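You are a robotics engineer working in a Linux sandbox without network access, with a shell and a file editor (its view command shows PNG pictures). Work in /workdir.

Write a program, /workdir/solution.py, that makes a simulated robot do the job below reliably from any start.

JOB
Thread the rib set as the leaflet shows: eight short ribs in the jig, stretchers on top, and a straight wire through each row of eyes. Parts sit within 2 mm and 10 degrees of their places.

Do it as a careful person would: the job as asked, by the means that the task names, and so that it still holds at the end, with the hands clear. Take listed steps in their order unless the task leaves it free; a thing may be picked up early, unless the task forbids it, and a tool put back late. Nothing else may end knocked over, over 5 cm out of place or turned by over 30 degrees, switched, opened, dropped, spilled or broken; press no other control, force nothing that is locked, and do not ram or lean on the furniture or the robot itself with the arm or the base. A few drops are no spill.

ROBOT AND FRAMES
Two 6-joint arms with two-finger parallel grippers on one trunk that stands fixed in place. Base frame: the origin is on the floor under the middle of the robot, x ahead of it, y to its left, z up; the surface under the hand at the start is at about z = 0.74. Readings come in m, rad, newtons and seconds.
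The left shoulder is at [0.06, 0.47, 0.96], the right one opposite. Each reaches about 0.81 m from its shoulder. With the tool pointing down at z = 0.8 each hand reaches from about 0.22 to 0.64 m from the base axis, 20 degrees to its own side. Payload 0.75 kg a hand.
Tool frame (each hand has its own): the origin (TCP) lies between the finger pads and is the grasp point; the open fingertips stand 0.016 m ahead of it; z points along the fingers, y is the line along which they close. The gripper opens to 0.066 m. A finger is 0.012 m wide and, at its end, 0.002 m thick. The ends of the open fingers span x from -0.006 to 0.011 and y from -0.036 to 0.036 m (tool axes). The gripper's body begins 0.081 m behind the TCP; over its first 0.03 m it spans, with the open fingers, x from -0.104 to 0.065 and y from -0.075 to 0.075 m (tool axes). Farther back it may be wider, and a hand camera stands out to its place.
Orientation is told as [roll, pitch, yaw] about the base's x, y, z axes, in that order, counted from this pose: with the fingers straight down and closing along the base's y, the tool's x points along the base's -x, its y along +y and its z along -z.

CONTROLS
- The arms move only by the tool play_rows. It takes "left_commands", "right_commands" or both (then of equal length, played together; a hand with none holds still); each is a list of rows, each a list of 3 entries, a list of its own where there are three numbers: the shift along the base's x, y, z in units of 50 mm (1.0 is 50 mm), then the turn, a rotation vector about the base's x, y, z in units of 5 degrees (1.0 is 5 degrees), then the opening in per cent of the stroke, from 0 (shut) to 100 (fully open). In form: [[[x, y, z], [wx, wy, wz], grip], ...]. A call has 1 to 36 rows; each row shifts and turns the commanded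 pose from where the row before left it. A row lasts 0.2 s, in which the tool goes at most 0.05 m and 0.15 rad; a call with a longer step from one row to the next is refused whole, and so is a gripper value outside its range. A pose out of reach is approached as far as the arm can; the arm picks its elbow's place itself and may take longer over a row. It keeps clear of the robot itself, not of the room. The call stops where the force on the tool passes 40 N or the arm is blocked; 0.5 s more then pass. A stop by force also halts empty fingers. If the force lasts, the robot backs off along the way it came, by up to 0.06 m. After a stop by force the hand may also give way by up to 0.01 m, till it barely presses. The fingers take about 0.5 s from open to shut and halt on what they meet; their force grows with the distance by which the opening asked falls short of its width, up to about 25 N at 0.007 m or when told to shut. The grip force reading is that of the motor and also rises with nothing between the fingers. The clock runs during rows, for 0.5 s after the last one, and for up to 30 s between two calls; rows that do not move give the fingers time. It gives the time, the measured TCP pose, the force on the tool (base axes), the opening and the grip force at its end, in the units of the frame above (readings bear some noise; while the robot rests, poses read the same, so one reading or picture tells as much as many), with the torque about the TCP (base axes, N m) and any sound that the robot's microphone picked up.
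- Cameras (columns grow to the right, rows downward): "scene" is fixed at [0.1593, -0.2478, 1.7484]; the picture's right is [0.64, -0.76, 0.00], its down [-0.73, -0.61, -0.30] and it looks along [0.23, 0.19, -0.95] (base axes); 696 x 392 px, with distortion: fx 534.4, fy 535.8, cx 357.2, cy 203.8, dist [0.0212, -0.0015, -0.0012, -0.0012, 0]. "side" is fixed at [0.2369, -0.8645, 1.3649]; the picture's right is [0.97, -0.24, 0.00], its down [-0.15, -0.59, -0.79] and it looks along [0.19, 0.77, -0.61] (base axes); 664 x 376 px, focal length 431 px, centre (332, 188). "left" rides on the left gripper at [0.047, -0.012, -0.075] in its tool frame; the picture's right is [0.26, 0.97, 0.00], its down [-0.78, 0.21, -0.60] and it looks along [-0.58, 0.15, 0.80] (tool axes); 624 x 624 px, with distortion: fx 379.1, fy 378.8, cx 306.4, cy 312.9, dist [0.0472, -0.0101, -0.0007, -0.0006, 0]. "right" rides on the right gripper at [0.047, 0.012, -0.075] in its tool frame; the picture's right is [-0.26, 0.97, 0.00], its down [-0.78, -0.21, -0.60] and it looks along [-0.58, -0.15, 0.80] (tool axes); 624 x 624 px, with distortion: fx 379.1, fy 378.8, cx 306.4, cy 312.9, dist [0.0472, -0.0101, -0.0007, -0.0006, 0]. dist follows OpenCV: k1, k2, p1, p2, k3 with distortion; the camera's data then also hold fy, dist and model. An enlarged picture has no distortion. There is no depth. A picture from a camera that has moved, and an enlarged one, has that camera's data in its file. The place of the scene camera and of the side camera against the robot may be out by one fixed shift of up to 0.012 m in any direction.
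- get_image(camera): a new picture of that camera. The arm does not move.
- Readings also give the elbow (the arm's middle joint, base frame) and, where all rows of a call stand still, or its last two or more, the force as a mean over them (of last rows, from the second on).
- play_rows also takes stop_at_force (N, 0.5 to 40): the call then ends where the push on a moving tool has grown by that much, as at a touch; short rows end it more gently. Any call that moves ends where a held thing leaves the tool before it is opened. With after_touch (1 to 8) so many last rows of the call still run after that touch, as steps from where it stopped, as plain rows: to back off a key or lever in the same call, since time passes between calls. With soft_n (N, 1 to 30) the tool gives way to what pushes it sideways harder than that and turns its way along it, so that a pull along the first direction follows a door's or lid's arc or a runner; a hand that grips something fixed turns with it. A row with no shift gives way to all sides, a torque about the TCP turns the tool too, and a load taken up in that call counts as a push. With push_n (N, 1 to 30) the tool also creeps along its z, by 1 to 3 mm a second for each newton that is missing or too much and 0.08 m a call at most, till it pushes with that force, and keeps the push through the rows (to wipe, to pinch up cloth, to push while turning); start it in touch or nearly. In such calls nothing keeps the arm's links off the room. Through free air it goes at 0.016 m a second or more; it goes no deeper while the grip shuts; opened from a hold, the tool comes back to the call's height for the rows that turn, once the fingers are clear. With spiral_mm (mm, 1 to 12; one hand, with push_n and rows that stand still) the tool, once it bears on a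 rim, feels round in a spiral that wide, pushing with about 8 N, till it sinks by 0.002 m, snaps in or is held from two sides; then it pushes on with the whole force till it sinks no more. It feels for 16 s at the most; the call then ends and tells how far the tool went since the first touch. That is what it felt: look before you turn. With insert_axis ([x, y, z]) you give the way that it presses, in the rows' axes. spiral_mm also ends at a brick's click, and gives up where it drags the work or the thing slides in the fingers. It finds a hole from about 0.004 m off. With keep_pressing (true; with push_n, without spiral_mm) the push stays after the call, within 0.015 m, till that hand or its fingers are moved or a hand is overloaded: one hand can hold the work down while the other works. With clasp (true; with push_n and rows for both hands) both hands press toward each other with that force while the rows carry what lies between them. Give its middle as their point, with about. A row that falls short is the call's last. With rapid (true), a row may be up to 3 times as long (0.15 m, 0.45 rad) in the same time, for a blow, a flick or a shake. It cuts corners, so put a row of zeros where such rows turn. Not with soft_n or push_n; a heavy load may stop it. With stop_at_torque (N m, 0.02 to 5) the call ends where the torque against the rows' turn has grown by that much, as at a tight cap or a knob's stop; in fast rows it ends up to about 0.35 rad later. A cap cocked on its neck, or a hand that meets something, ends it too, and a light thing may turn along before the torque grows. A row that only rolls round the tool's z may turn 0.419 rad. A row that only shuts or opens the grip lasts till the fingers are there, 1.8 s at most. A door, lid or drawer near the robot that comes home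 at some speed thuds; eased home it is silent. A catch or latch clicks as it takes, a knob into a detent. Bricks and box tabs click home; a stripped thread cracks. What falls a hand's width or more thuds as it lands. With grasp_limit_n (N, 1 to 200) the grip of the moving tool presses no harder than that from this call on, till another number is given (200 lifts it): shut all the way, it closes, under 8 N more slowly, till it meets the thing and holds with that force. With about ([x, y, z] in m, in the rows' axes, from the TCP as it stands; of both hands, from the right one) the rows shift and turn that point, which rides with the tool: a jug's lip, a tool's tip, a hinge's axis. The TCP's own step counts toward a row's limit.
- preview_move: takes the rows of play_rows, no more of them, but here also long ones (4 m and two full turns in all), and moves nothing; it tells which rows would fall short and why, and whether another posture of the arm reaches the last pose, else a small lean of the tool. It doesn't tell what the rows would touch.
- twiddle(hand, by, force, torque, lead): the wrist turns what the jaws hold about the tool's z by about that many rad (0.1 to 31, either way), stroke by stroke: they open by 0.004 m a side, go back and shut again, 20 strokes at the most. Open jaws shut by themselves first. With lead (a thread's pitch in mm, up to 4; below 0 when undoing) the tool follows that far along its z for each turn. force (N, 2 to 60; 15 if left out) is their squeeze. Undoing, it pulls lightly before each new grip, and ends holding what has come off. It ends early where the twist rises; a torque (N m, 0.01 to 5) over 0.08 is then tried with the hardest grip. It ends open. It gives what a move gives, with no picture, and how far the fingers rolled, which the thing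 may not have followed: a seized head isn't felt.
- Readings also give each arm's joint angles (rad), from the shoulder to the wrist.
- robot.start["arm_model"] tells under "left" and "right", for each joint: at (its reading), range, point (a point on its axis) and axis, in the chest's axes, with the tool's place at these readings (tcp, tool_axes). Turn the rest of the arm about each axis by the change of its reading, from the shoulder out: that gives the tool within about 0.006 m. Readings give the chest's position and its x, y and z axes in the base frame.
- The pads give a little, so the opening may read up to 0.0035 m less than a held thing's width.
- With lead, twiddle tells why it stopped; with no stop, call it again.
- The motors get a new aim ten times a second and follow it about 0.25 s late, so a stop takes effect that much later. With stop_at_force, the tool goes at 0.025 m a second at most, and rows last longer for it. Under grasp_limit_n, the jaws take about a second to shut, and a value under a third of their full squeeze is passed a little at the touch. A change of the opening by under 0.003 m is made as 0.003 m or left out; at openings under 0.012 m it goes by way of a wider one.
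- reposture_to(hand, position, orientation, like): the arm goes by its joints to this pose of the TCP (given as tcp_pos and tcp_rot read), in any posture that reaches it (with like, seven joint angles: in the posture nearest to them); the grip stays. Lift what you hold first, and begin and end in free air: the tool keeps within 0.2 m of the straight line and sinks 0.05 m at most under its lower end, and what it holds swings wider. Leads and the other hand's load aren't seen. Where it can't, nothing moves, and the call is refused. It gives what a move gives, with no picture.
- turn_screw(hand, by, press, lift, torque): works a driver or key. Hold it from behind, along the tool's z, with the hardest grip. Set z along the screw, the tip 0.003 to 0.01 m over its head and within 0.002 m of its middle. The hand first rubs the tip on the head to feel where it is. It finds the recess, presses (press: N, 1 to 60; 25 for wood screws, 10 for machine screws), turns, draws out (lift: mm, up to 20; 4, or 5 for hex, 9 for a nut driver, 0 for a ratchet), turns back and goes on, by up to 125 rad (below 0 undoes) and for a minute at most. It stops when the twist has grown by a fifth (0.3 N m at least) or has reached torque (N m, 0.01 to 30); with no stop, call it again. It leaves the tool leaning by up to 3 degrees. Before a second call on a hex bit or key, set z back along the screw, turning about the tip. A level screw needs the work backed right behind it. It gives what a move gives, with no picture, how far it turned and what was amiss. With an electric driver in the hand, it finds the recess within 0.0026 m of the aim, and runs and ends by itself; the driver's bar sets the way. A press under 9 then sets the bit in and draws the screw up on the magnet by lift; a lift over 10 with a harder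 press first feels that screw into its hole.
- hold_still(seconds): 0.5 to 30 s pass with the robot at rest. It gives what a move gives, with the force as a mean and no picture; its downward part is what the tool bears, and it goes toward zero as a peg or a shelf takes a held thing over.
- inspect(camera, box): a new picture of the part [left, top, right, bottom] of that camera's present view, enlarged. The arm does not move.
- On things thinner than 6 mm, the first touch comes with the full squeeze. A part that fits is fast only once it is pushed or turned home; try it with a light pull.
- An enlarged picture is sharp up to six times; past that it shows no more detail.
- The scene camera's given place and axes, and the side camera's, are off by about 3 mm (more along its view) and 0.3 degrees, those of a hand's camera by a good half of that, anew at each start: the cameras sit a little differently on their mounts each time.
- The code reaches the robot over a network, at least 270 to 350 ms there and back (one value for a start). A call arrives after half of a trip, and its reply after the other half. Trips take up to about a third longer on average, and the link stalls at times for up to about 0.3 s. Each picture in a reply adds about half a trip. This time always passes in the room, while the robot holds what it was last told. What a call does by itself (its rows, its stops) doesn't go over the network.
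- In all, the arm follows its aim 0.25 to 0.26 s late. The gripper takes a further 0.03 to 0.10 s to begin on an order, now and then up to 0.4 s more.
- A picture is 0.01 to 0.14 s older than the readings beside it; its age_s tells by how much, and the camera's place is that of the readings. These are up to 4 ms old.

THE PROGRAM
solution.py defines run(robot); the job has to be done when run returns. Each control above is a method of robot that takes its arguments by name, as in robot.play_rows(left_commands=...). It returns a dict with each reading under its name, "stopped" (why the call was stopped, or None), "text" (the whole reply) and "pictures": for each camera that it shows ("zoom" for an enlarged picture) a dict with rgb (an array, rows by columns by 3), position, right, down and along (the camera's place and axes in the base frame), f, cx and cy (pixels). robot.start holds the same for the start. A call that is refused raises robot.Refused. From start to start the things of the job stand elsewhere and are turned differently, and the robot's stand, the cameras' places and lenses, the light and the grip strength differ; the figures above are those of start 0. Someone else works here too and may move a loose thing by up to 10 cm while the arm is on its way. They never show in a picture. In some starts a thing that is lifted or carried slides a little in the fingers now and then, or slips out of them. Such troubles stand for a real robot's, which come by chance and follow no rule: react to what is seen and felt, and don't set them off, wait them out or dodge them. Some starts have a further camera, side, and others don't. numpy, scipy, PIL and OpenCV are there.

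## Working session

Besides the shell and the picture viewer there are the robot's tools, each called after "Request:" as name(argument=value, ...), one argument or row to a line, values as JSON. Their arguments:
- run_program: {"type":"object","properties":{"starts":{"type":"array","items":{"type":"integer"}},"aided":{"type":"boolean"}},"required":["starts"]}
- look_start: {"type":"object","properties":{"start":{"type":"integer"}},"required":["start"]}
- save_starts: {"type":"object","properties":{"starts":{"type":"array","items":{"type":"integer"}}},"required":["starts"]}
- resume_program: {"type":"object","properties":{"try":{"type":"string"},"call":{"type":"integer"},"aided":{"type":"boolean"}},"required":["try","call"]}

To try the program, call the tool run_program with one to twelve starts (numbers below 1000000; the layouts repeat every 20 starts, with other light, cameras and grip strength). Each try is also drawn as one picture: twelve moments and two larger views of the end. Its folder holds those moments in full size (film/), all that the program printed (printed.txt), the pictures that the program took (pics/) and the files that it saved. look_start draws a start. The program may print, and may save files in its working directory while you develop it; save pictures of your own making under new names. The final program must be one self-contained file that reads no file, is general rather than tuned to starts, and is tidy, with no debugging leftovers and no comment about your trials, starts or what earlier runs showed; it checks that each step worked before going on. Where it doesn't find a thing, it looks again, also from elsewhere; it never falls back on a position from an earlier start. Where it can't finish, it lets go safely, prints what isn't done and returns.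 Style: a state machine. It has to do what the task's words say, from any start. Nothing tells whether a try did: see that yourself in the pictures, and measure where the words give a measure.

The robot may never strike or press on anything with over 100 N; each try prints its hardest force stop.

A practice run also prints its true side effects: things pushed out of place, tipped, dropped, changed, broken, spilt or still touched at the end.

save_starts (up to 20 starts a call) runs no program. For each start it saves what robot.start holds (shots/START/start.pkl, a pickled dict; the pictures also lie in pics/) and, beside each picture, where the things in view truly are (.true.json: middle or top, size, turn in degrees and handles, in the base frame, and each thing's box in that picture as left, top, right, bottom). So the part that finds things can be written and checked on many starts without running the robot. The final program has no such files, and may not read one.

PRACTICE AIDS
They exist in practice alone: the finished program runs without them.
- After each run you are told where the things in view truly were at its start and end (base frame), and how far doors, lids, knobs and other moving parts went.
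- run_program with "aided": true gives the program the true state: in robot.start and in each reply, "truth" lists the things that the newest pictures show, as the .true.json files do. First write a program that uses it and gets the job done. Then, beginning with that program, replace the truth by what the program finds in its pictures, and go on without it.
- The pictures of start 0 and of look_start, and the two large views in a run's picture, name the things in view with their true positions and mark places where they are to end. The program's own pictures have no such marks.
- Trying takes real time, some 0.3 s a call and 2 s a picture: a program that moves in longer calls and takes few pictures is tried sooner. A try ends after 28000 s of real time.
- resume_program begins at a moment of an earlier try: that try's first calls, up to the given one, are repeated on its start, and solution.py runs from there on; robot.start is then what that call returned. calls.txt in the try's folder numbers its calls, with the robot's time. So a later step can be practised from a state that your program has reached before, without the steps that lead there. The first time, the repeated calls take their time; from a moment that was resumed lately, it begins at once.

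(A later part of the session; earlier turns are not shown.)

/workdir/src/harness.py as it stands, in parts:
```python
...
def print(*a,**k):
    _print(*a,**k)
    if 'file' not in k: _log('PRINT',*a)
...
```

View /workdir/tmp/m.png

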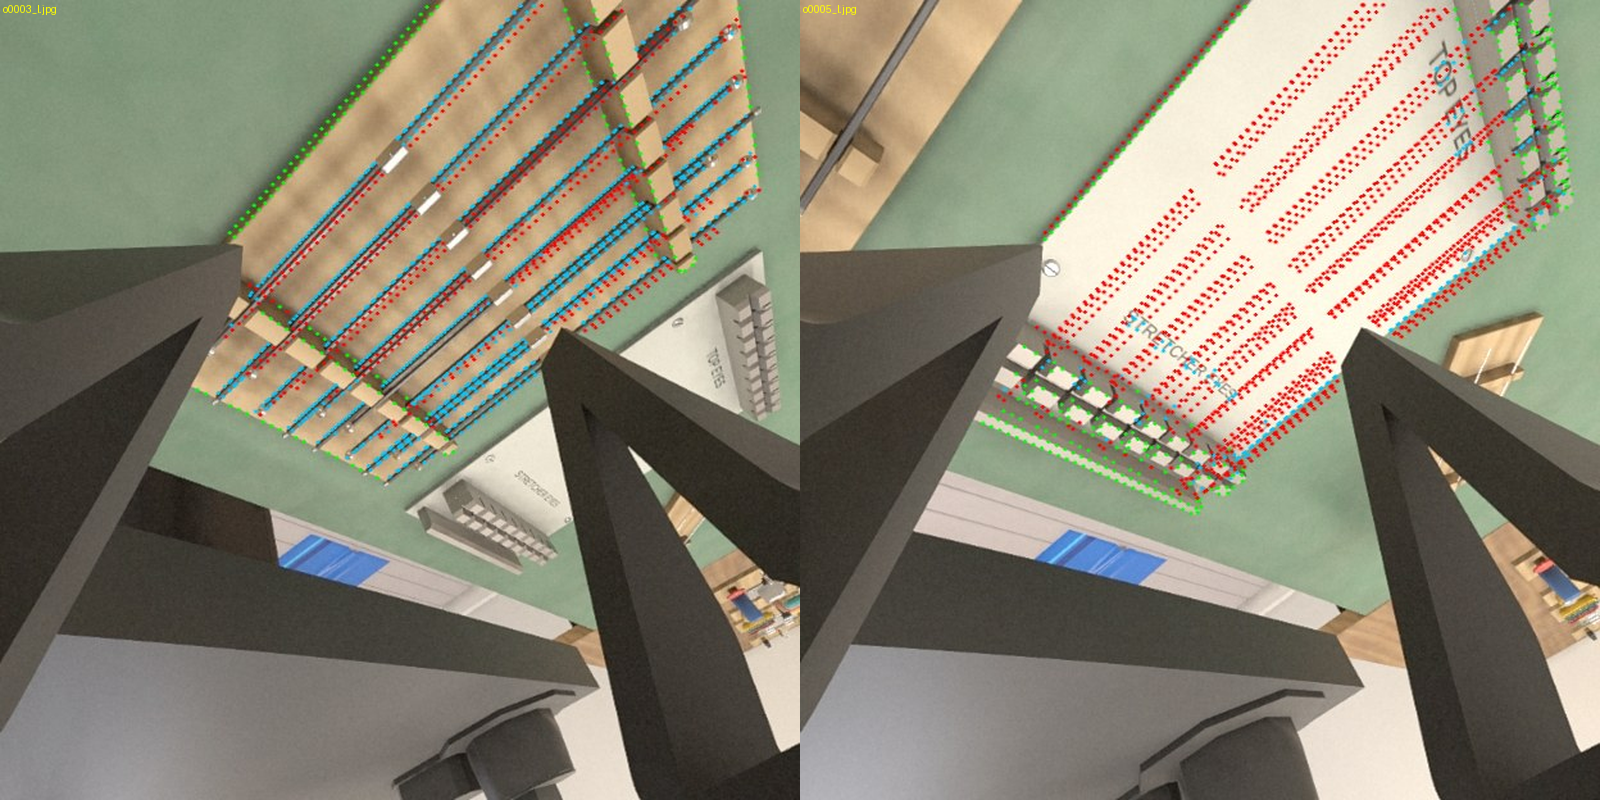

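```bash
cd /workdir; ls runs/011_start12/pics | sed -n 9,14p; python3 - <<'E'
import cv2,numpy as np
a=cv2.imread('runs/011_start12/pics/003_left.png')
a=a[0:400,140:620]
a=cv2.resize(a,None,fx=3.2,fy=3.2,interpolation=cv2.INTER_CUBIC)
cv2.imwrite('tmp/m.png',a)
E
```

```text
005_left.json
005_left.png
007_left.json
007_left.png
010_left.json
010_left.png[ WARN:0@0.011] global loadsave.cpp:275 findDecoder imread_('runs/011_start12/pics/003_left.png'): can't open/read file: check file path/integrity
Traceback (most recent call last):
  File "<stdin>", line 3, in <module>
TypeError: 'NoneType' object is not subscriptable
```

View /workdir/tmp/m.png

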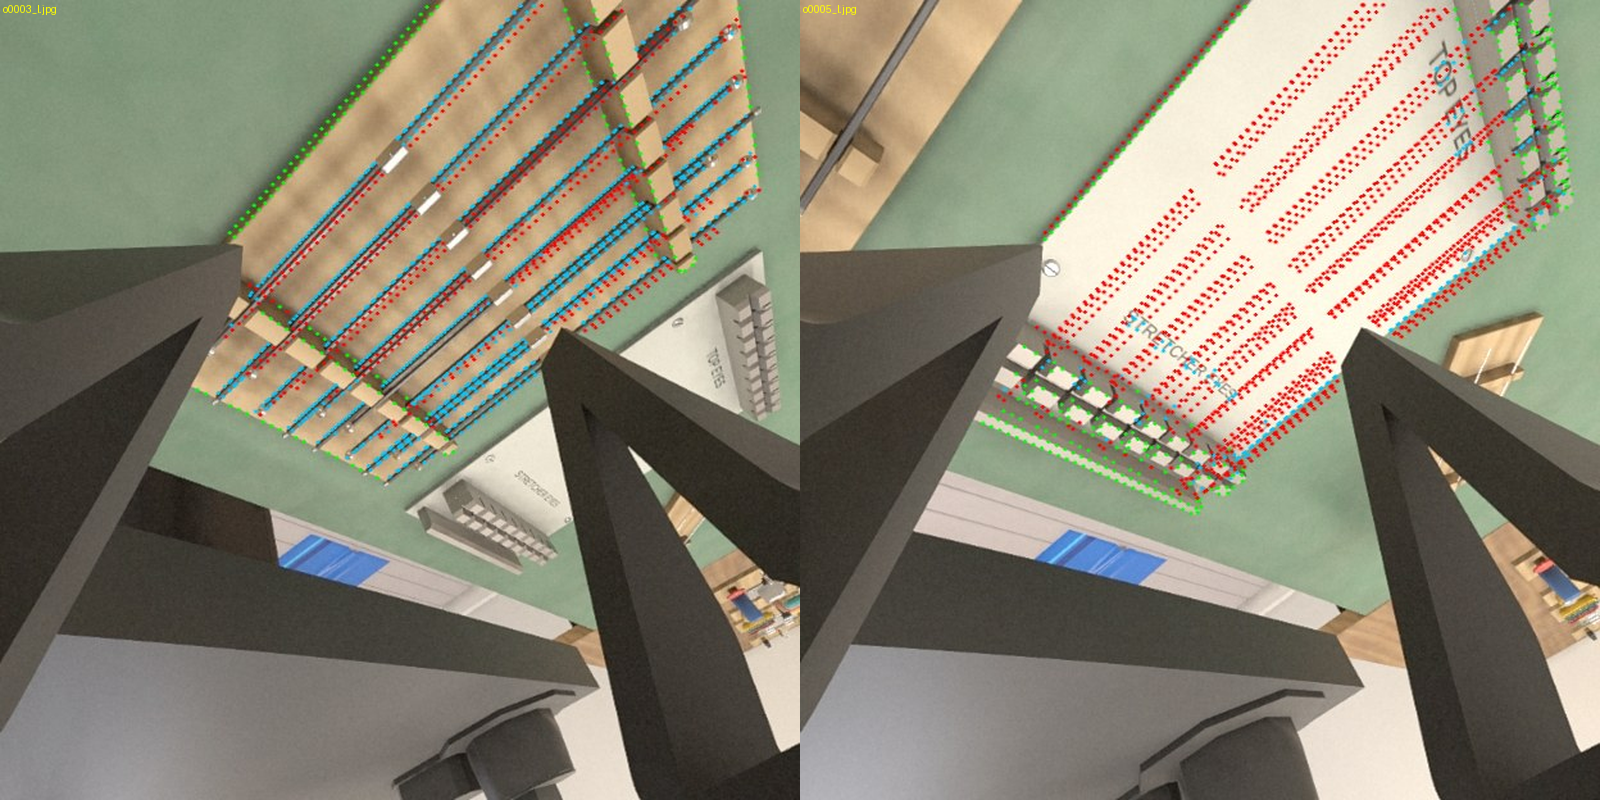

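```bash
cd /workdir; python3 - <<'E'
import cv2,numpy as np
a=cv2.imread('runs/011_start12/pics/005_left.png')
a=a[0:400,140:620]
a=cv2.resize(a,None,fx=3.2,fy=3.2,interpolation=cv2.INTER_CUBIC)
cv2.imwrite('tmp/m.png',a)
E
```

```text
(no output)
```

View /workdir/tmp/m.png

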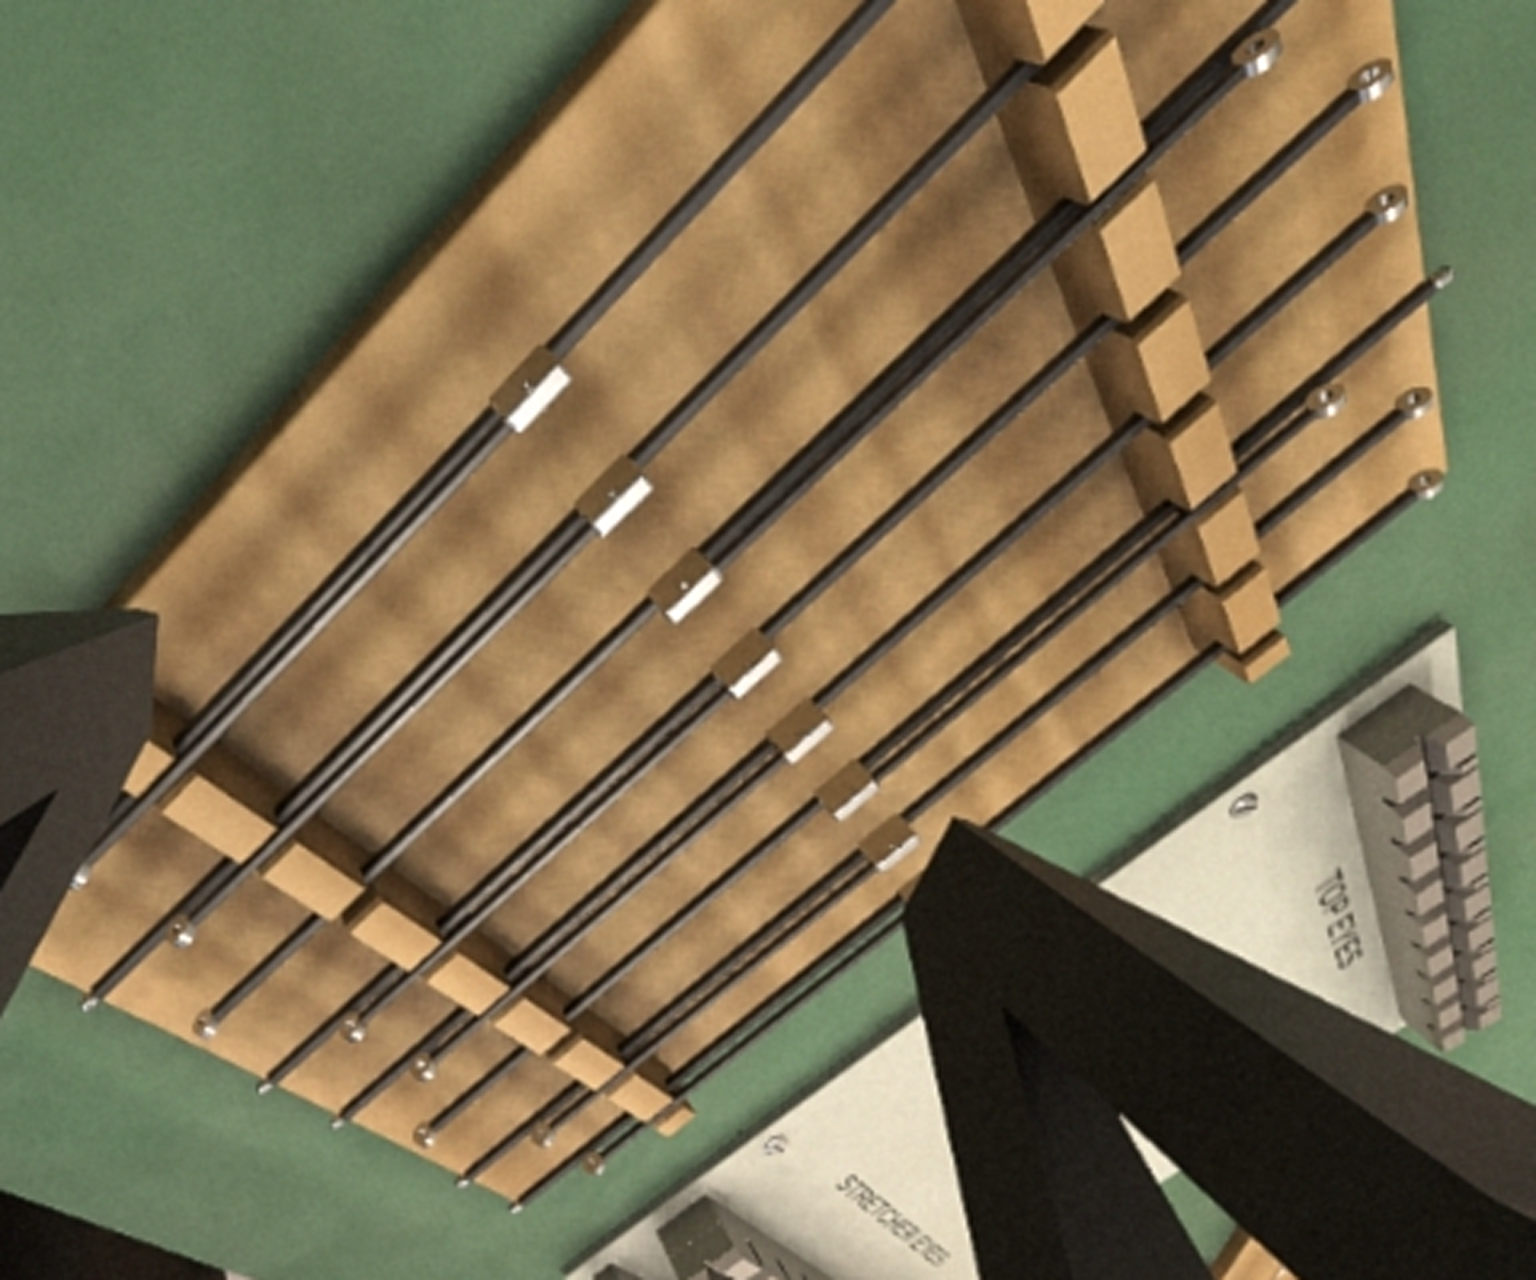

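```bash
cd /workdir; for s in 13 14 15 16 18 19 21 22 23; do echo == $s; grep -E "SEATED|PRINT" runs/011_start$s/log.txt | cut -c1-120 | uniq | awk '{print}' | head -32; done | cut -c1-110 | grep -v "True" ; echo; grep -h "SEATED" runs/011_start*/log.txt | grep True | sed 's/.*\[//; s/\]//' | python3 -c "
import sys,numpy as np
a=np.array([[float(x) for x in l.split()] for l in sys.stdin]);print(len(a));print(a.mean(0).round(2),a.std(0).round(2),a.min(0),a.max(0))"; grep STATE runs/011_start14/log.txt | cut -c1-100
```

```text
== 13
 168  353.4   SEATED 7 False [-5.38 -0.02  5.57 -5.42 -0.03  1.69]
 168  353.4 PRINT Setback: the rib is not seated.
 172  361.6   SEATED 7 False [ 0.02 -0.02  5.58 -0.02 -0.03  1.55]
 222  481.2 PRINT Setback: the wire has left its groove.
 231  507.7 PRINT Setback: the wire has left its groove.
 240  534.1 PRINT Setback: the wire has left its groove.
 249  560.6 PRINT Setback: the wire has left its groove.
 258  587.1 PRINT Setback: the wire has left its groove.
 267  614.2 PRINT Setback: the wire has left its groove.
 276  641.1 PRINT Setback: the wire has left its groove.
 285  667.6 PRINT Setback: the wire has left its groove.
 294  694.1 PRINT Setback: the wire has left its groove.
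 303  720.5 PRINT Setback: the wire has left its groove.
 304  725.8 PRINT Not done: the wire through the top eyes.
 304  725.8 PRINT Not done: the wire through the stretcher eyes.
== 14
== 15
 176  380.1   SEATED 7 False [ 0.17  0.06  1.68 -0.2   0.12 14.41]
 176  380.1 PRINT Setback: the rib is not seated.
 181  400.1   SEATED 7 False [ 0.01  0.    0.38 -0.01 -0.02  3.33]
 184  411.9 PRINT Setback: the rib is not where it was.
 191  432.2   SEATED 7 False [ 0.01  0.    0.44 -0.01 -0.02  3.29]
 194  444.0 PRINT Setback: the rib is not where it was.
 201  464.1   SEATED 2 False [-15.7   -0.03  -0.89 -15.7   -0.01  -0.25]
== 16
 116  253.3   SEATED 5 False [-14.82  -0.07   3.72 -15.35   0.12 -11.48]
 116  253.3 PRINT Setback: the rib is not seated.
 120  261.5   SEATED 5 False [-15.14  -0.04   3.53 -15.64   0.09 -11.33]
== 18
== 19
 188  409.4 PRINT Setback: the wire catches.
 210  466.8 PRINT Setback: the wire has left its groove.
 220  497.6 PRINT Setback: the wire has left its groove.
 230  527.6 PRINT Setback: the wire has left its groove.
 240  557.4 PRINT Setback: the wire has left its groove.
 250  587.3 PRINT Setback: the wire has left its groove.
 260  617.3 PRINT Setback: the wire has left its groove.
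 270  647.0 PRINT Setback: the wire has left its groove.
 280  676.8 PRINT Setback: the wire has left its groove.
 290  706.8 PRINT Setback: the wire has left its groove.
 300  736.7 PRINT Setback: the wire has left its groove.
 301  742.1 PRINT Not done: the wire through the top eyes.
 301  742.1 PRINT Not done: the wire through the stretcher eyes.
== 21
== 22
  67  153.7   SEATED 2 False [ 200.     -0.02   -0.12 -240.     -0.02   -0.26]
  67  153.7 PRINT Setback: the rib is not seated.
  71  162.2   SEATED 2 False [ 200.     -0.02   -0.15 -240.     -0.02   -0.24]
  71  162.2 PRINT Setback: no arm can bring a rib to the next slot.
  75  171.6   SEATED 2 False [ 200.     -0.02   -0.18 -240.     -0.02   -0.21]
  75  171.6 PRINT Setback: no arm can bring a rib to the next slot.
  79  181.0   SEATED 2 False [ 200.     -0.02   -0.15 -240.     -0.02   -0.2 ]
  79  181.0 PRINT Setback: no arm can bring a rib to the next slot.
  83  190.4   SEATED 2 False [ 200.     -0.02   -0.15 -240.     -0.02   -0.2 ]
  83  190.4 PRINT Setback: no arm can bring a rib to the next slot.
  87  200.0   SEATED 2 False [ 200.     -0.02   -0.14 -240.     -0.02   -0.27]
  87  200.0 PRINT Setback: no arm can bring a rib to the next slot.
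  91  209.3   SEATED 2 False [ 200.     -0.02   -0.17 -240.     -0.02   -0.23]
  91  209.3 PRINT Setback: no arm can bring a rib to the next slot.
  95  219.1   SEATED 2 False [ 200.     -0.02   -0.15 -240.     -0.02   -0.19]
  95  219.1 PRINT Setback: no arm can bring a rib to the next slot.
== 23

161
[-0.04 -0.02 -0.33 -0.04 -0.01  0.21] [0.17 0.02 0.42 0.17 0.01 0.44] [-0.6  -0.1  -1.26 -0.6  -0.03 -0.46] [0.6  0.02 1.08 0.6  0.02 1.52]
   0    0.0 STATE calibrate slot None [] real 0
   0    0.0 STATE survey slot None [] real 4
   5   16.2 STATE choose slot None [] real 31
   5   16.2 STATE take_rib slot 0 [('l', -66, 5)] real 32
  15   37.9 STATE lay_rib slot 0 [('l', -66, 5)] real 64
  23   51.5 STATE check_rib slot 0 [('l', -66, 5)] real 90
  25   58.4 STATE choose slot 0 [('l', -66, 5)] real 100
  25   58.4 STATE take_rib slot 1 [('l', -65, 20)] real 100
  33   76.3 STATE lay_rib slot 1 [('l', -65, 20)] real 126
  42   91.0 STATE check_rib slot 1 [('l', -65, 20)] real 156
  44   97.9 STATE choose slot 1 [('l', -65, 20)] real 165
  44   97.9 STATE take_rib slot 2 [('l', -65, 30)] real 165
  52  115.6 STATE lay_rib slot 2 [('l', -65, 30)] real 184
  63  133.6 STATE check_rib slot 2 [('l', -65, 30)] real 219
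  65  140.6 STATE choose slot 2 [('l', -65, 30)] real 229
  65  140.6 STATE take_rib slot 3 [('l', 76, -15), ('r', -65, 25)] real 229
  76  177.0 STATE pass_rib slot 3 [('l', 76, -15), ('r', -65, 25)] real 273
  87  205.4 STATE lay_rib slot 3 [('r', -65, 25)] real 317
  96  226.0 STATE check_rib slot 3 [('r', -65, 25)] real 351
  98  233.1 STATE choose slot 3 [('r', -65, 25)] real 361
  98  233.1 STATE take_rib slot 4 [('l', 76, -15), ('r', -65, 25)] real 361
 109  256.1 STATE pass_rib slot 4 [('l', 76, -15), ('r', -65, 25)] real 389
 119  277.2 STATE lay_rib slot 4 [('r', -65, 25)] real 424
 129  298.8 STATE check_rib slot 4 [('r', -65, 25)] real 459
 131  306.0 STATE choose slot 4 [('r', -65, 25)] real 466
 131  306.0 STATE take_rib slot 5 [('r', -65, 20)] real 466
 139  323.3 STATE lay_rib slot 5 [('r', -65, 20)] real 487
 146  335.9 STATE check_rib slot 5 [('r', -65, 20)] real 512
 148  343.1 STATE choose slot 5 [('r', -65, 20)] real 522
 148  343.1 STATE take_rib slot 6 [('l', 76, -15), ('r', -65, 25)] real 522
 156  365.9 STATE pass_rib slot 6 [('l', 76, -15), ('r', -65, 25)] real 549
 167  394.0 STATE lay_rib slot 6 [('r', -65, 25)] real 593
 176  414.0 STATE check_rib slot 6 [('r', -65, 25)] real 626
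 178  421.1 STATE choose slot 6 [('r', -65, 25)] real 633
 178  421.1 STATE take_rib slot 7 [('r', -65, 35)] real 633
 186  438.7 STATE lay_rib slot 7 [('r', -65, 35)] real 654
 193  451.6 STATE check_rib slot 7 [('r', -65, 35)] real 678
 195  459.1 STATE choose slot 7 [('r', -65, 35)] real 689
 195  459.1 STATE take_wire slot 7 [('r', -65, 35)] real 689
 204  480.8 STATE feed_wire slot 7 [('r', -65, 35)] real 716
 217  508.4 STATE check_wire slot 7 [('r', -65, 35)] real 767
 221  519.5 STATE push_wire slot 7 [('r', -65, 35)] real 782
 234  552.4 STATE check_wire slot 7 [('r', -65, 35)] real 840
 239  565.1 STATE choose slot 7 [('r', -65, 35)] real 855
 239  565.1 STATE take_wire slot 7 [('r', -65, 35)] real 855
 249  595.2 STATE feed_wire slot 7 [('r', -65, 35)] real 885
 263  623.7 STATE check_wire slot 7 [('r', -65, 35)] real 946
 267  632.4 STATE push_wire slot 7 [('r', -65, 35)] real 958
 284  665.4 STATE check_wire slot 7 [('r', -65, 35)] real 1027
 289  678.5 STATE push_wire slot 7 [('r', -65, 35)] real 1044
 297  701.8 STATE check_wire slot 7 [('r', -65, 35)] real 1071
 302  712.2 STATE push_wire slot 7 [('r', -65, 35)] real 1084
 310  731.5 STATE check_wire slot 7 [('r', -65, 35)] real 1105
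 315  742.1 STATE push_wire slot 7 [('r', -65, 35)] real 1117
 323  761.3 STATE check_wire slot 7 [('r', -65, 35)] real 1137
 328  771.7 STATE push_wire slot 7 [('r', -65, 35)] real 1151
 336  791.0 STATE check_wire slot 7 [('r', -65, 35)] real 1172
 341  801.4 STATE push_wire slot 7 [('r', -65, 35)] real 1186
 349  820.4 STATE check_wire slot 7 [('r', -65, 35)] real 1209
 354  830.9 STATE push_wire slot 7 [('r', -65, 35)] real 1222
 362  850.2 STATE check_wire slot 7 [('r', -65, 35)] real 1244
 367  860.8 STATE push_wire slot 7 [('r', -65, 35)] real 1257
 375  880.0 STATE check_wire slot 7 [('r', -65, 35)] real 1278
 380  890.4 STATE push_wire slot 7 [('r', -65, 35)] real 1290
 388  909.8 STATE check_wire slot 7 [('r', -65, 35)] real 1307
 393  920.2 STATE push_wire slot 7 [('r', -65, 35)] real 1318
 401  939.7 STATE check_wire slot 7 [('r', -65, 35)] real 1335
 406  950.2 STATE push_wire slot 7 [('r', -65, 35)] real 1345
 414  969.6 STATE check_wire slot 7 [('r', -65, 35)] real 1363
 419  980.1 STATE push_wire slot 7 [('r', -65, 35)] real 1373
 427  999.4 STATE check_wire slot 7 [('r', -65, 35)] real 1391
 432 1010.0 STATE push_wire slot 7 [('r', -65, 35)] real 1404
 440 1029.6 STATE check_wire slot 7 [('r', -65, 35)] real 1424
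 445 1040.2 STATE push_wire slot 7 [('r', -65, 35)] real 1438
 453 1059.4 STATE check_wire slot 7 [('r', -65, 35)] real 1461
 458 1069.9 STATE push_wire slot 7 [('r', -65, 35)] real 1473
 466 1089.1 STATE check_wire slot 7 [('r', -65, 35)] real 1494
 471 1099.7 STATE push_wire slot 7 [('r', -65, 35)] real 1508
 479 1119.1 STATE check_wire slot 7 [('r', -65, 35)] real 1532
 484 1129.6 STATE push_wire slot 7 [('r', -65, 35)] real 1549
 492 1148.7 STATE check_wire slot 7 [('r', -65, 35)] real 1580
 497 1159.3 STATE push_wire slot 7 [('r', -65, 35)] real 1597
 505 1178.8 STATE check_wire slot 7 [('r', -65, 35)] real 1634
 510 1189.5 STATE choose slot 7 [('r', -65, 35)] real 1650
 510 1189.5 STATE finish slot 7 [('r', -65, 35)] real 1650
```

```bash
cd /workdir; awk '/STATE lay_rib slot 6/{p=1} p{print} /STATE take_wire/{if(p)exit}' runs/011_start13/log.txt | cut -c1-175 | grep -v -E "rows|doubt" | awk '!/fit RIB/ || 1' | head -120
```

```text
 132  282.4 STATE lay_rib slot 6 [('l', -65, 20)] real 438
 133  286.5     TRUTH short black rib [404. -66. 785.] -89.0 [  4. 283.  12.]
 133  286.5   travel l at [340. -71. 792.] miss [2.42 3.01 2.39 |-11.5 3.4 4.5] q [-1.2   1.05  0.78  0.35  1.19 -1.29]
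 134  286.5   fit RIB n 58 share 0.82 weak 0.50 [-0.00 0.55 0.46 |34.3 -6.1 2.9] sd [1.00 0.22 1.08 |10.8 9.1 1.9]
 134  286.5   fitting -115.3 -0.3
 134  286.5   load in jig [-116.71  -51.62   40.3   133.29  -50.99   41.06] roll 2.7
 134  286.5   fit 98 n 279 share 0.82 weak 0.65 [-0.17 -0.08 -0.26 |-0.6 -0.1 -1.1] sd [0.06 0.06 0.22 |0.9 1.8 0.5]
 134  286.5   sight jig ok
 135  288.6     TRUTH short black rib [406. -69. 778.] -90.0 [  4. 283.  12.]
 135  288.6   move l at [341. -73. 786.] miss [0.22 0.53 0.16 |-1.0 -2.3 0.2] q [-1.19  1.03  0.84  0.34  1.11 -1.31]
 136  291.1     TRUTH short black rib [407. -70. 768.] -90.0 [  4. 283.  12.]
 136  291.1   move l at [342. -74. 776.] miss [-1.88 -0.41 -1.98 |0.8 -0.6 -3.6] q [-1.19  1.05  0.83  0.34  1.09 -1.32]
 137  291.1   fit RIB n 59 share 0.77 weak 0.47 [0.00 -0.15 -0.40 |24.4 8.5 -5.1] sd [1.00 0.20 1.07 |10.8 9.0 1.8]
 137  291.1   fitting -115.3 -0.5
 137  291.1   load in jig [-114.41  -55.07   24.23  135.58  -55.53   22.19] roll 1.3
 137  291.1   fit 98 n 399 share 0.79 weak 0.70 [-0.09 -0.27 0.06 |0.1 -1.0 -0.1] sd [0.04 0.06 0.17 |0.8 1.2 0.4]
 137  291.1   sight jig ok
 138  293.1     TRUTH short black rib [407. -70. 765.] -90.0 [  4. 283.  12.]
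 139  294.7   move l at [342. -75. 791.] miss [-0.73 -1.49 -1.68 |6.3 -2.3 -4.6] q [-1.19  1.02  0.84  0.33  1.11 -1.31]
 139  294.7 STATE check_rib slot 6 [('l', -65, 20)] real 462
 140  301.7   travel l at [386. 104. 898.] miss [-0.31 -0.35 0.16 |-2.5 -0.4 -3.6] q [-0.81  0.33  1.73 -0.12  0.72  1.89]
 141  301.7   fit 98 n 378 share 0.76 weak 0.59 [0.08 0.27 0.21 |-0.4 -1.3 -1.6] sd [0.07 0.08 0.07 |1.0 0.8 0.7]
 141  301.7   sight jig ok
 141  301.7   fit RIB n 119 share 0.89 weak 0.81 [0.00 -0.00 -0.04 |13.0 -2.1 -0.0] sd [1.00 0.20 0.19 |24.9 1.5 1.0]
 141  301.7   part rib [-115.    -55.     21.17  135.    -55.     21.69] roll 0.7
 141  301.7   fit RIB n 127 share 0.61 weak 0.31 [0.00 0.00 -0.11 |6.8 2.6 -0.0] sd [1.00 0.20 0.20 |29.3 1.7 1.0]
 141  301.7   part rib [ 115.    -55.     21.64 -135.    -55.     20.99] roll 0.4
 141  301.7   ALONG False [  0.   -55.    21.41]
 141  301.7   SEATED 6 True [ 0.    0.   -0.25 -0.   -0.    0.21]
 141  301.7 STATE choose slot 6 [('l', -65, 20)] real 472
 141  301.7 STATE take_rib slot 7 [('l', -65, 35)] real 472
 142  309.6   travel l at [308. 316. 812.] miss [2.88 0.57 1.28 |-1.9 5.1 0.5] q [-0.86  0.1   2.63  1.54  0.45 -2.34]
 143  309.6   fit 53 n 174 share 0.89 weak 0.48 [1.52 -0.37 -0.33 |-2.3 -3.3 0.4] sd [0.23 0.09 0.18 |1.3 0.9 0.8]
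 143  309.6   sight rib holder ok
 143  309.6   fit RIB n 76 share 0.69 weak 0.52 [-0.00 0.00 -0.21 |14.5 -0.5 -2.4] sd [1.00 0.11 0.49 |11.2 3.0 0.9]
 143  309.6   part rib [-115.     83.87   19.9   135.     83.45   20.26] roll 1.0
 143  309.6   fitting -115.3 1.9
 143  309.6   ALONG True [ 1.9  83.68 20.07]
 145  314.5   move l at [344. 318. 768.] miss [0.45 -0.84 0.79 |4.7 -0.1 -3.7] q [-0.75  0.34  2.54  1.97  0.45 -2.69]
 146  314.5   fit 53 n 156 share 0.79 weak 0.48 [-0.49 0.06 0.22 |-2.3 3.2 -0.7] sd [0.11 0.11 0.21 |1.2 1.3 1.0]
 146  314.5   sight rib holder ok
 146  314.5   fit RIB n 83 share 0.61 weak 0.35 [-0.00 0.69 -0.41 |22.4 -1.9 -1.9] sd [1.00 0.15 0.42 |10.0 2.7 1.1]
 146  314.5   part rib [-113.1    84.78   19.29  136.9    83.88   20.12] roll 2.3
 146  314.5   fitting -115.3 0.7
 146  314.5   ALONG True [ 2.6  84.37 19.67]
 147  316.4   move l at [344. 319. 769.] miss [-0.34 -0.71 -0.16 |0.8 -2.8 -4.1] q [-0.75  0.34  2.53  1.91  0.47 -2.63]
 148  317.7     TRUTH short black rib [409. 323. 765.] -87.0 [  4. 283.  12.]
 149  319.5     TRUTH short black rib [408. 324. 778.] -87.0 [  4. 283.  12.]
 149  319.5   move l at [344. 318. 783.] miss [1.55 0.52 -0.20 |3.4 1.0 -0.8] q [-0.76  0.28  2.54  1.81  0.45 -2.52]
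 149  319.5 STATE lay_rib slot 7 [('l', -65, 35)] real 496
 150  325.0     TRUTH short black rib [403. -90. 788.] -89.0 [  4. 283.  12.]
 150  325.0   travel l at [341. -95. 795.] miss [1.63 0.98 0.46 |-6.2 3.7 0.3] q [-1.28  1.13  0.7   0.64  1.19 -1.48]
 151  325.0   fit RIB n 61 share 0.75 weak 0.23 [0.01 0.91 1.52 |33.3 -9.8 2.6] sd [1.00 0.23 0.92 |14.3 8.0 2.1]
 151  325.0   fitting -115.3 0.9
 151  325.0   load in jig [-115.18  -75.49   42.72  134.82  -74.04   44.28] roll 2.2
 151  325.0   fit 98 n 169 share 0.89 weak 0.75 [0.15 -0.16 -0.06 |-2.8 -0.2 -2.3] sd [0.09 0.07 0.31 |1.0 2.4 0.6]
 151  325.0   sight jig ok
 152  327.4     TRUTH short black rib [403. -93. 782.] -90.0 [  4. 283.  12.]
 152  327.4   move l at [341. -97. 789.] miss [-1.22 -0.95 -2.47 |0.2 -0.9 0.2] q [-1.28  1.11  0.76  0.64  1.12 -1.51]
 153  328.6     TRUTH short black rib [403. -93. 779.] -90.0 [  4. 283.  12.]
 153  328.6   move l at [341. -98. 786.] miss [0.50 -1.22 0.00 |2.9 0.9 -3.2] q [-1.28  1.12  0.76  0.64  1.11 -1.52]
 154  329.8     TRUTH short black rib [403. -90. 778.] -89.0 [  4. 283.  12.]
 154  329.8   move l at [341. -95. 786.] miss [0.40 1.78 -0.08 |-9.6 0.9 -4.0] q [-1.28  1.11  0.76  0.64  1.12 -1.52]
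 155  331.1   move l at [341. -97. 786.] miss [-0.04 -0.84 -0.25 |2.4 0.8 -4.0] q [-1.28  1.11  0.76  0.64  1.11 -1.52]
 156  333.5     TRUTH short black rib [404. -95. 774.] -89.0 [  4. 283.  12.]
 156  333.5   move l at [342. -99. 782.] miss [-6.28 -3.19 -6.96 |10.3 -6.7 -9.3] q [-1.28  1.13  0.75  0.65  1.1  -1.53]
 157  333.5   fit RIB n 61 share 0.69 weak 0.21 [-0.00 0.15 0.21 |-0.1 0.1 0.5] sd [1.00 0.23 0.90 |14.2 7.8 2.0]
 157  333.5   fitting -115.3 1.1
 157  333.5   load in jig [-112.74  -80.     30.41  137.25  -79.35   31.96] roll -0.8
 157  333.5   fit 98 n 227 share 0.92 weak 0.86 [0.34 -0.00 0.00 |-1.0 -0.9 -1.6] sd [0.09 0.07 0.20 |0.8 1.7 0.6]
 157  333.5   sight jig ok
 158  335.6   move l at [340. -95. 786.] miss [0.94 1.38 -0.08 |-2.2 1.1 -4.3] q [-1.28  1.1   0.78  0.64  1.1  -1.53]
 159  336.9     TRUTH short black rib [402. -91. 776.] -90.0 [  4. 283.  12.]
 159  336.9   move l at [340. -95. 785.] miss [1.50 1.81 0.36 |-2.9 1.3 -1.1] q [-1.28  1.1   0.78  0.64  1.1  -1.53]
 160  338.1   move l at [340. -95. 785.] miss [1.29 1.42 0.78 |-1.0 2.2 -2.8] q [-1.28  1.11  0.78  0.64  1.1  -1.53]
 161  339.4   move l at [341. -94. 785.] miss [0.43 2.42 0.72 |-7.0 1.2 -2.7] q [-1.28  1.11  0.78  0.64  1.11 -1.53]
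 162  340.7   move l at [340. -96. 784.] miss [1.53 0.34 1.16 |1.1 3.2 -1.2] q [-1.28  1.11  0.77  0.64  1.1  -1.52]
 163  342.9     TRUTH short black rib [403. -92. 769.] -90.0 [  4. 283.  12.]
 163  342.9   move l at [341. -96. 776.] miss [-2.91 -0.05 -2.52 |-5.2 -3.8 1.6] q [-1.28  1.13  0.75  0.65  1.1  -1.53]
 164  342.9   fit RIB n 62 share 0.69 weak 0.19 [0.04 -0.13 -0.38 |38.5 12.2 -3.9] sd [1.00 0.21 0.93 |13.8 7.8 1.9]
 164  342.9   fitting -115.3 -2.0
 164  342.9   load in jig [-115.98  -76.69   25.75  134.01  -77.13   23.62] roll 2.5
 164  342.9   fit 98 n 286 share 0.91 weak 0.82 [0.04 -0.29 -0.01 |-0.8 0.8 -0.0] sd [0.07 0.07 0.17 |0.6 1.4 0.5]
 164  342.9   sight jig ok
 166  346.5   move l at [341. -96. 788.] miss [0.62 1.65 0.82 |-2.9 -3.2 -3.9] q [-1.28  1.11  0.77  0.65  1.11 -1.53]
 166  346.5 STATE check_rib slot 7 [('l', -65, 35)] real 543
 167  353.4   travel l at [386. 104. 896.] miss [0.24 -1.09 1.93 |1.6 0.8 -1.7] q [-0.81  0.33  1.73 -0.12  0.72  1.89]
 168  353.4   fit 98 n 386 share 0.75 weak 0.60 [-0.20 0.16 0.09 |0.2 0.0 0.7] sd [0.07 0.08 0.06 |1.0 0.8 0.7]
 168  353.4   sight jig ok
 168  353.4   fit RIB n 87 share 0.83 weak 0.75 [0.00 -0.02 3.71 |-6.7 17.6 0.0] sd [1.00 0.20 0.18 |26.4 1.5 1.0]
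 168  353.4   part rib [-114.98  -77.02   27.19  134.98  -77.03   22.78] roll -0.4
 168  353.4   fit RIB n 87 share 0.56 weak 0.36 [-0.00 0.02 3.73 |4.8 -17.8 0.0] sd [1.00 0.20 0.20 |29.6 1.7 1.0]
 168  353.4   part rib [ 114.98  -77.02   23.13 -134.98  -77.02   27.58] roll 0.3
 168  353.4   fitting -115.3 -5.4
 168  353.4   ALONG True [ -5.4  -77.02  25.25]
 168  353.4   SEATED 7 False [-5.38 -0.02  5.57 -5.42 -0.03  1.69]
 168  353.4 PRINT Setback: the rib is not seated.
 168  353.4 STATE recover slot 7 [('l', -65, 35)] real 553
 168  353.4 STATE survey slot 7 [('l', -65, 35)] real 553
 169  357.3   travel l at [385. 360. 898.] miss [-1.74 -2.08 -0.87 |0.7 -2.2 0.7] q [-0.18 -0.04  2.25 -0.39  0.71  2.66]
 170  357.3   fit 53 n 175 share 0.92 weak 0.84 [-0.95 -1.24 -0.25 |-1.3 3.7 3.2] sd [0.07 0.09 0.12 |1.8 1.5 0.9]
 170  357.3   sight rib holder ok
 170  357.3   fit RIB n 102 share 0.01 weak 0.01 [0.00 -0.27 0.13 |1.1 0.4 0.9] sd [1.00 0.40 0.48 |14.9 3.0 2.8]
 170  357.3   part rib [-115.     83.63   20.88  135.     83.84   20.78] roll 0.1
 170  357.3   fit RIB n 98 share 0.00 weak 0.01 [-0.00 0.02 0.01 |0.0 -0.0 0.1] sd [1.00 0.50 0.50 |15.0 3.0 3.0]
 170  357.3   part rib [ 115.     83.98   20.71 -135.     83.97   20.72] roll 0.0
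 170  357.3   ALONG False [ 0.   83.73 20.83]
 170  357.3   fit RIB n 100 share 0.01 weak 0.02 [0.00 -0.21 0.13 |0.9 0.4 0.6] sd [1.00 0.41 0.47 |14.9 2.9 2.9]
 170  357.3   part rib [-115.     59.72   20.87  135.     59.87   20.78] roll 0.1
 170  357.3   fit RIB n 102 share 0.04 weak 0.03 [0.00 0.43 0.26 |-0.9 0.1 -0.1] sd [1.00 0.33 0.45 |14.9 2.8 2.5]
 170  357.3   part rib [ 115.     59.56   20.97 -135.     59.58   20.95] roll -0.1
 170  357.3   ALONG False [-0.   59.57 20.96]
 170  357.3   fit RIB n 110 share 0.03 weak 0.03 [-0.00 -0.13 0.09 |1.0 0.3 0.4] sd [1.00 0.36 0.43 |14.9 2.8 2.6]
 170  357.3   part rib [-115.     35.82   20.83  135.     35.92   20.76] roll 0.1
 170  357.3   fit RIB n 109 share 0.06 weak 0.03 [0.00 0.19 0.15 |-1.2 0.6 -0.9] sd [1.00 0.36 0.43 |14.8 2.9 2.7]
 170  357.3   part rib [ 115.     35.71   20.92 -135.     35.92   20.76] roll -0.1
 170  357.3   ALONG False [-0.   35.81 20.85]
 170  357.3   fit RIB n 108 share 0.01 weak 0.02 [0.00 0.00 0.00 |0.3 0.3 0.3] sd [1.00 0.44 0.46 |15.0 2.9 2.9]
 170  357.3   part rib [-115.     11.97   20.73  135.     12.05   20.66] roll 0.0
 170  357.3   fit RIB n 114 share 0.03 weak 0.04 [0.00 0.34 0.29 |-1.0 0.8 -0.9] sd [1.00 0.38 0.42 |14.9 2.8 2.7]
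```

```bash
cd /workdir; awk '$1>=172 && $1<=200' runs/011_start13/log.txt | cut -c1-175 | grep -v -E "doubt" | awk '$1>172 || /SEATED|STATE/' | head -90
```

```text
 172  361.6   SEATED 0 True [-0.   -0.07 -0.26 -0.   -0.01  0.95]
 172  361.6   SEATED 1 True [-0.   -0.02 -1.13 -0.    0.01 -0.1 ]
 172  361.6   SEATED 2 True [ 0.   -0.03 -0.9  -0.    0.01  0.48]
 172  361.6   SEATED 3 True [ 0.3  -0.02 -0.45  0.3   0.    0.52]
 172  361.6   SEATED 4 True [-0.1   0.   -0.04 -0.1   0.    0.2 ]
 172  361.6   SEATED 5 True [-0.1   0.   -0.69 -0.1   0.   -0.34]
 172  361.6   SEATED 6 True [ 0.    0.   -0.24 -0.   -0.    0.17]
 172  361.6   SEATED 7 False [ 0.02 -0.02  5.58 -0.02 -0.03  1.55]
 172  361.6 STATE choose slot 7 [('l', -65, 35)] real 566
 172  361.6 STATE take_rib slot 7 [('r', -66, 5)] real 566
 173  369.6   rows l 27 w 66.1 ff 0.0 F [2.8, -1.3, 0.8] 
 173  369.6   travel l at [287. 470. 957.] miss [3.30 -0.40 3.10 |-3.0 4.0 -4.0] q [-0.   -0.37  2.3   0.    1.22 -0.01]
 174  376.1   rows r 28 w 66.1 ff 0.1 F [-2.7, -2.4, -0.4] 
 174  376.1   travel r at [ 387. -133.  896.] miss [0.00 0.72 0.34 |0.0 2.0 5.0] q [ 0.76  0.29  1.79  0.15  0.73 -1.96]
 175  376.1   fit 98 n 366 share 0.80 weak 0.58 [0.34 -0.80 2.89 |9.3 -25.7 10.3] sd [0.08 0.08 0.07 |1.3 1.1 0.9]
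 175  376.1   sight jig ok
 176  383.3   rows r 27 w 66.1 ff 0.0 F [-1.3, -3.1, 0.3] 
 176  383.3   travel r at [340. -90. 832.] miss [0.05 -0.88 1.12 |4.2 -3.4 -2.6] q [ 0.97  0.54  1.58 -0.09  0.98  0.98]
 177  383.3   fit 98 n 331 share 0.91 weak 0.87 [-1.97 0.18 -1.62 |4.9 6.9 2.7] sd [0.05 0.05 0.14 |1.4 0.7 0.3]
 177  383.3   sight jig ok
 177  383.3   fit RIB n 115 share 0.78 weak 0.51 [0.00 -0.24 1.47 |-24.3 7.4 0.2] sd [1.00 0.13 1.81 |12.9 12.6 0.8]
 177  383.3   part rib [-114.93  -77.26   29.62  134.98  -77.25   23.2 ] roll -1.9
 177  383.3   fitting -115.3 -3.6
 177  383.3   ALONG True [ -3.57 -77.26  26.76]
 178  385.6   rows r 1 w 14.5 ff 0.1 F [-1.1, -2.6, 0.5] 
 179  388.4   rows r 10 w 14.5 ff 0.0 F [-0.4, -1.0, -0.1] 
 179  388.4   move r at [339. -91. 776.] miss [-0.43 -1.77 2.50 |2.5 3.8 1.7] q [ 0.96  0.66  1.58 -0.08  0.88  0.98]
 180  389.9   rows r 3 w 14.5 ff 0.0 F [0.3, 0.5, -1.3] 
 180  389.9   move r at [340. -90. 780.] miss [-1.13 -0.75 -1.38 |0.7 0.8 3.8] q [ 0.96  0.65  1.58 -0.08  0.89  0.99]
 181  389.9   fit 98 n 320 share 0.87 weak 0.69 [-0.10 -0.53 -0.25 |1.1 1.2 -1.1] sd [0.03 0.05 0.12 |1.2 0.5 0.3]
 181  389.9   sight jig ok
 181  389.9   fit RIB n 137 share 0.81 weak 0.56 [0.00 -0.15 -0.75 |-23.7 -2.8 0.2] sd [1.00 0.15 1.27 |11.0 7.9 0.9]
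 181  389.9   part rib [-118.56  -77.47   28.65  131.37  -77.38   22.91] roll -3.3
 181  389.9   fitting -115.3 -0.1
 181  389.9   ALONG True [ -3.69 -77.43  26.02]
 182  392.1   rows r 3 w 14.5 ff 0.1 F [-2.3, -3.7, 1.0] 
 182  392.1   move r at [339. -89. 778.] miss [-0.61 0.62 -0.95 |2.2 -0.6 0.6] q [ 0.97  0.66  1.56 -0.1   0.91  1.  ]
 183  393.4   rows r 1 w 1.7 ff 32.7 F [-1.0, -1.7, 1.3] 
 184  395.2   rows r 5 w 1.7 ff 32.7 F [0.6, 0.5, -3.0] 
 184  395.2   move r at [339. -89. 792.] miss [-0.08 -0.20 0.11 |2.9 -0.0 -1.0] q [ 0.97  0.64  1.55 -0.11  0.95  1.  ]
 184  395.2 STATE lay_rib slot 7 [('r', -66, 5)] real 607
 185  397.9     TRUTH short black rib [406. -92. 785.] -90.0 [  4. 283.  12.]
 185  397.9   rows r 9 w 1.7 ff 33.0 F [0.8, -0.1, 1.6] 
 185  397.9   travel r at [342. -90. 794.] miss [1.33 -0.30 0.62 |3.9 0.7 -7.1] q [ 0.96  0.6   1.61 -0.09  0.86  0.99]
 186  397.9   fit RIB n 59 share 0.95 weak 0.92 [-0.00 0.06 -0.32 |-39.9 0.5 0.7] sd [1.00 0.19 1.14 |9.3 9.4 1.8]
 186  397.9   fitting -115.3 0.4
 186  397.9   load in jig [-115.83  -77.75   42.49  134.16  -75.9    42.22] roll -2.6
 186  397.9   fit 98 n 199 share 0.92 weak 0.87 [0.16 0.09 0.02 |0.2 0.3 -0.0] sd [0.07 0.09 0.28 |1.3 2.0 0.7]
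 186  397.9   sight jig ok
 187  400.1     TRUTH short black rib [406. -91. 777.] -90.0 [  4. 283.  12.]
 187  400.1   rows r 3 w 1.7 ff 32.6 F [1.5, 2.2, -0.9] 
 187  400.1   move r at [341. -90. 786.] miss [1.33 0.56 0.35 |0.2 -4.1 -2.6] q [ 0.95  0.6   1.65 -0.07  0.78  0.97]
 188  401.3     TRUTH short black rib [407. -90. 779.] -90.0 [  4. 283.  12.]
 188  401.3   rows r 2 w 1.7 ff 32.6 F [-2.3, -1.9, -0.3] 
 188  401.3   move r at [342. -89. 787.] miss [0.56 1.63 -1.02 |0.1 -4.1 -3.6] q [ 0.95  0.6   1.65 -0.07  0.79  0.97]
 189  402.5   rows r 2 w 1.7 ff 33.1 F [0.4, 1.7, 0.9] 
 189  402.5   move r at [343. -90. 787.] miss [-0.32 1.10 -0.86 |-2.1 -1.9 -5.5] q [ 0.95  0.6   1.65 -0.07  0.79  0.96]
 190  403.8     TRUTH short black rib [407. -93. 778.] -90.0 [  4. 283.  12.]
 190  403.8   rows r 2 w 1.7 ff 32.9 F [1.4, 2.7, -0.7] 
 190  403.8   move r at [343. -91. 786.] miss [-0.10 -0.15 -0.05 |0.6 -0.3 1.6] q [ 0.95  0.6   1.65 -0.07  0.79  0.97]
 191  406.2     TRUTH short black rib [407. -92. 766.] -90.0 [  4. 283.  12.]
 191  406.2   rows r 8 w 1.7 ff 32.9 F [-0.4, -0.7, 6.0] 
 191  406.2   move r at [343. -91. 774.] miss [-0.59 -0.07 -1.42 |0.5 -2.5 1.3] q [ 0.95  0.63  1.65 -0.07  0.76  0.98]
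 192  406.2   fit RIB n 60 share 0.81 weak 0.56 [-0.00 -0.01 -0.17 |-7.3 0.7 0.6] sd [1.00 0.19 1.12 |10.1 9.3 1.8]
 192  406.2   fitting -115.3 1.0
 192  406.2   load in jig [-113.51  -77.18   22.4   136.49  -77.42   22.85] roll -0.4
 192  406.2   fit 98 n 262 share 0.93 weak 0.90 [0.38 0.19 -0.01 |0.9 -0.0 0.1] sd [0.07 0.07 0.27 |1.0 2.1 0.6]
 192  406.2   sight jig ok
 193  409.0   rows r 1 w 13.6 ff 0.1 F [-0.7, -1.7, 0.4] 
 194  410.6   rows r 4 w 13.6 ff 0.0 F [-0.3, 0.2, -2.5] 
 194  410.6   move r at [344. -89. 790.] miss [-0.46 2.00 -0.05 |-6.1 -0.9 -1.0] q [ 0.95  0.6   1.65 -0.07  0.79  0.97]
 194  410.6 STATE check_rib slot 7 [('r', -66, 5)] real 635
 195  417.6   rows r 30 w 66.1 ff 0.0 F [1.4, 3.0, -0.6] 
 195  417.6   travel r at [ 386. -135.  899.] miss [0.85 -0.32 -0.49 |5.6 -0.7 -1.4] q [ 0.76  0.27  1.82  0.15  0.69 -1.99]
 196  417.6   fit 98 n 377 share 0.80 weak 0.61 [-0.14 -0.31 -0.60 |-2.3 -0.4 -2.4] sd [0.07 0.08 0.07 |1.1 0.9 0.8]
 196  417.6   sight jig ok
 196  417.6   fit RIB n 98 share 0.86 weak 0.73 [-0.00 -0.03 -0.15 |-26.7 -0.3 0.0] sd [1.00 0.20 0.38 |21.5 2.6 1.0]
 196  417.6   part rib [-115.    -77.03   21.27  135.    -77.03   21.34] roll -1.5
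 196  417.6   fit RIB n 95 share 0.49 weak 0.20 [0.00 0.02 -0.13 |-3.1 -5.8 -0.0] sd [1.00 0.20 0.42 |30.0 3.2 1.0]
 196  417.6   part rib [ 115.    -77.02   20.66 -135.    -77.02   22.1 ] roll -0.2
 196  417.6   ALONG False [ -0.   -77.03  21.3 ]
 196  417.6   SEATED 7 True [-0.   -0.03 -0.18 -0.   -0.03 -0.12]
 196  417.6 STATE choose slot 7 [('r', -66, 5)] real 643
 196  417.6 STATE take_wire slot 7 [('r', -66, 5)] real 643
 197  422.3   rows r 15 w 66.1 ff 0.0 F [2.8, 3.2, -1.9] 
 197  422.3   travel r at [ 348. -284.  881.] miss [-0.11 -1.29 -0.49 |2.0 -1.4 -2.6] q [ 0.91  0.2   2.09 -0.69  1.08 -0.38]
 198  422.3   fit 11 n 250 share 0.92 weak 0.87 [11.13 -12.84 0.46 |-2.6 -2.2 -7.5] sd [0.08 0.07 0.14 |2.7 2.1 1.0]
 198  422.3   sight wire holder ok
 198  422.3   fit wire n 215 share 0.96 weak 0.94 [-0.00 -0.03 -0.02 |0.0 -0.3 0.5] sd [1.00 0.25 0.44 |15.0 2.6 1.6]
 198  422.3   part wire [-110.     17.91   17.85  110.     18.02   17.91] roll -0.0
```

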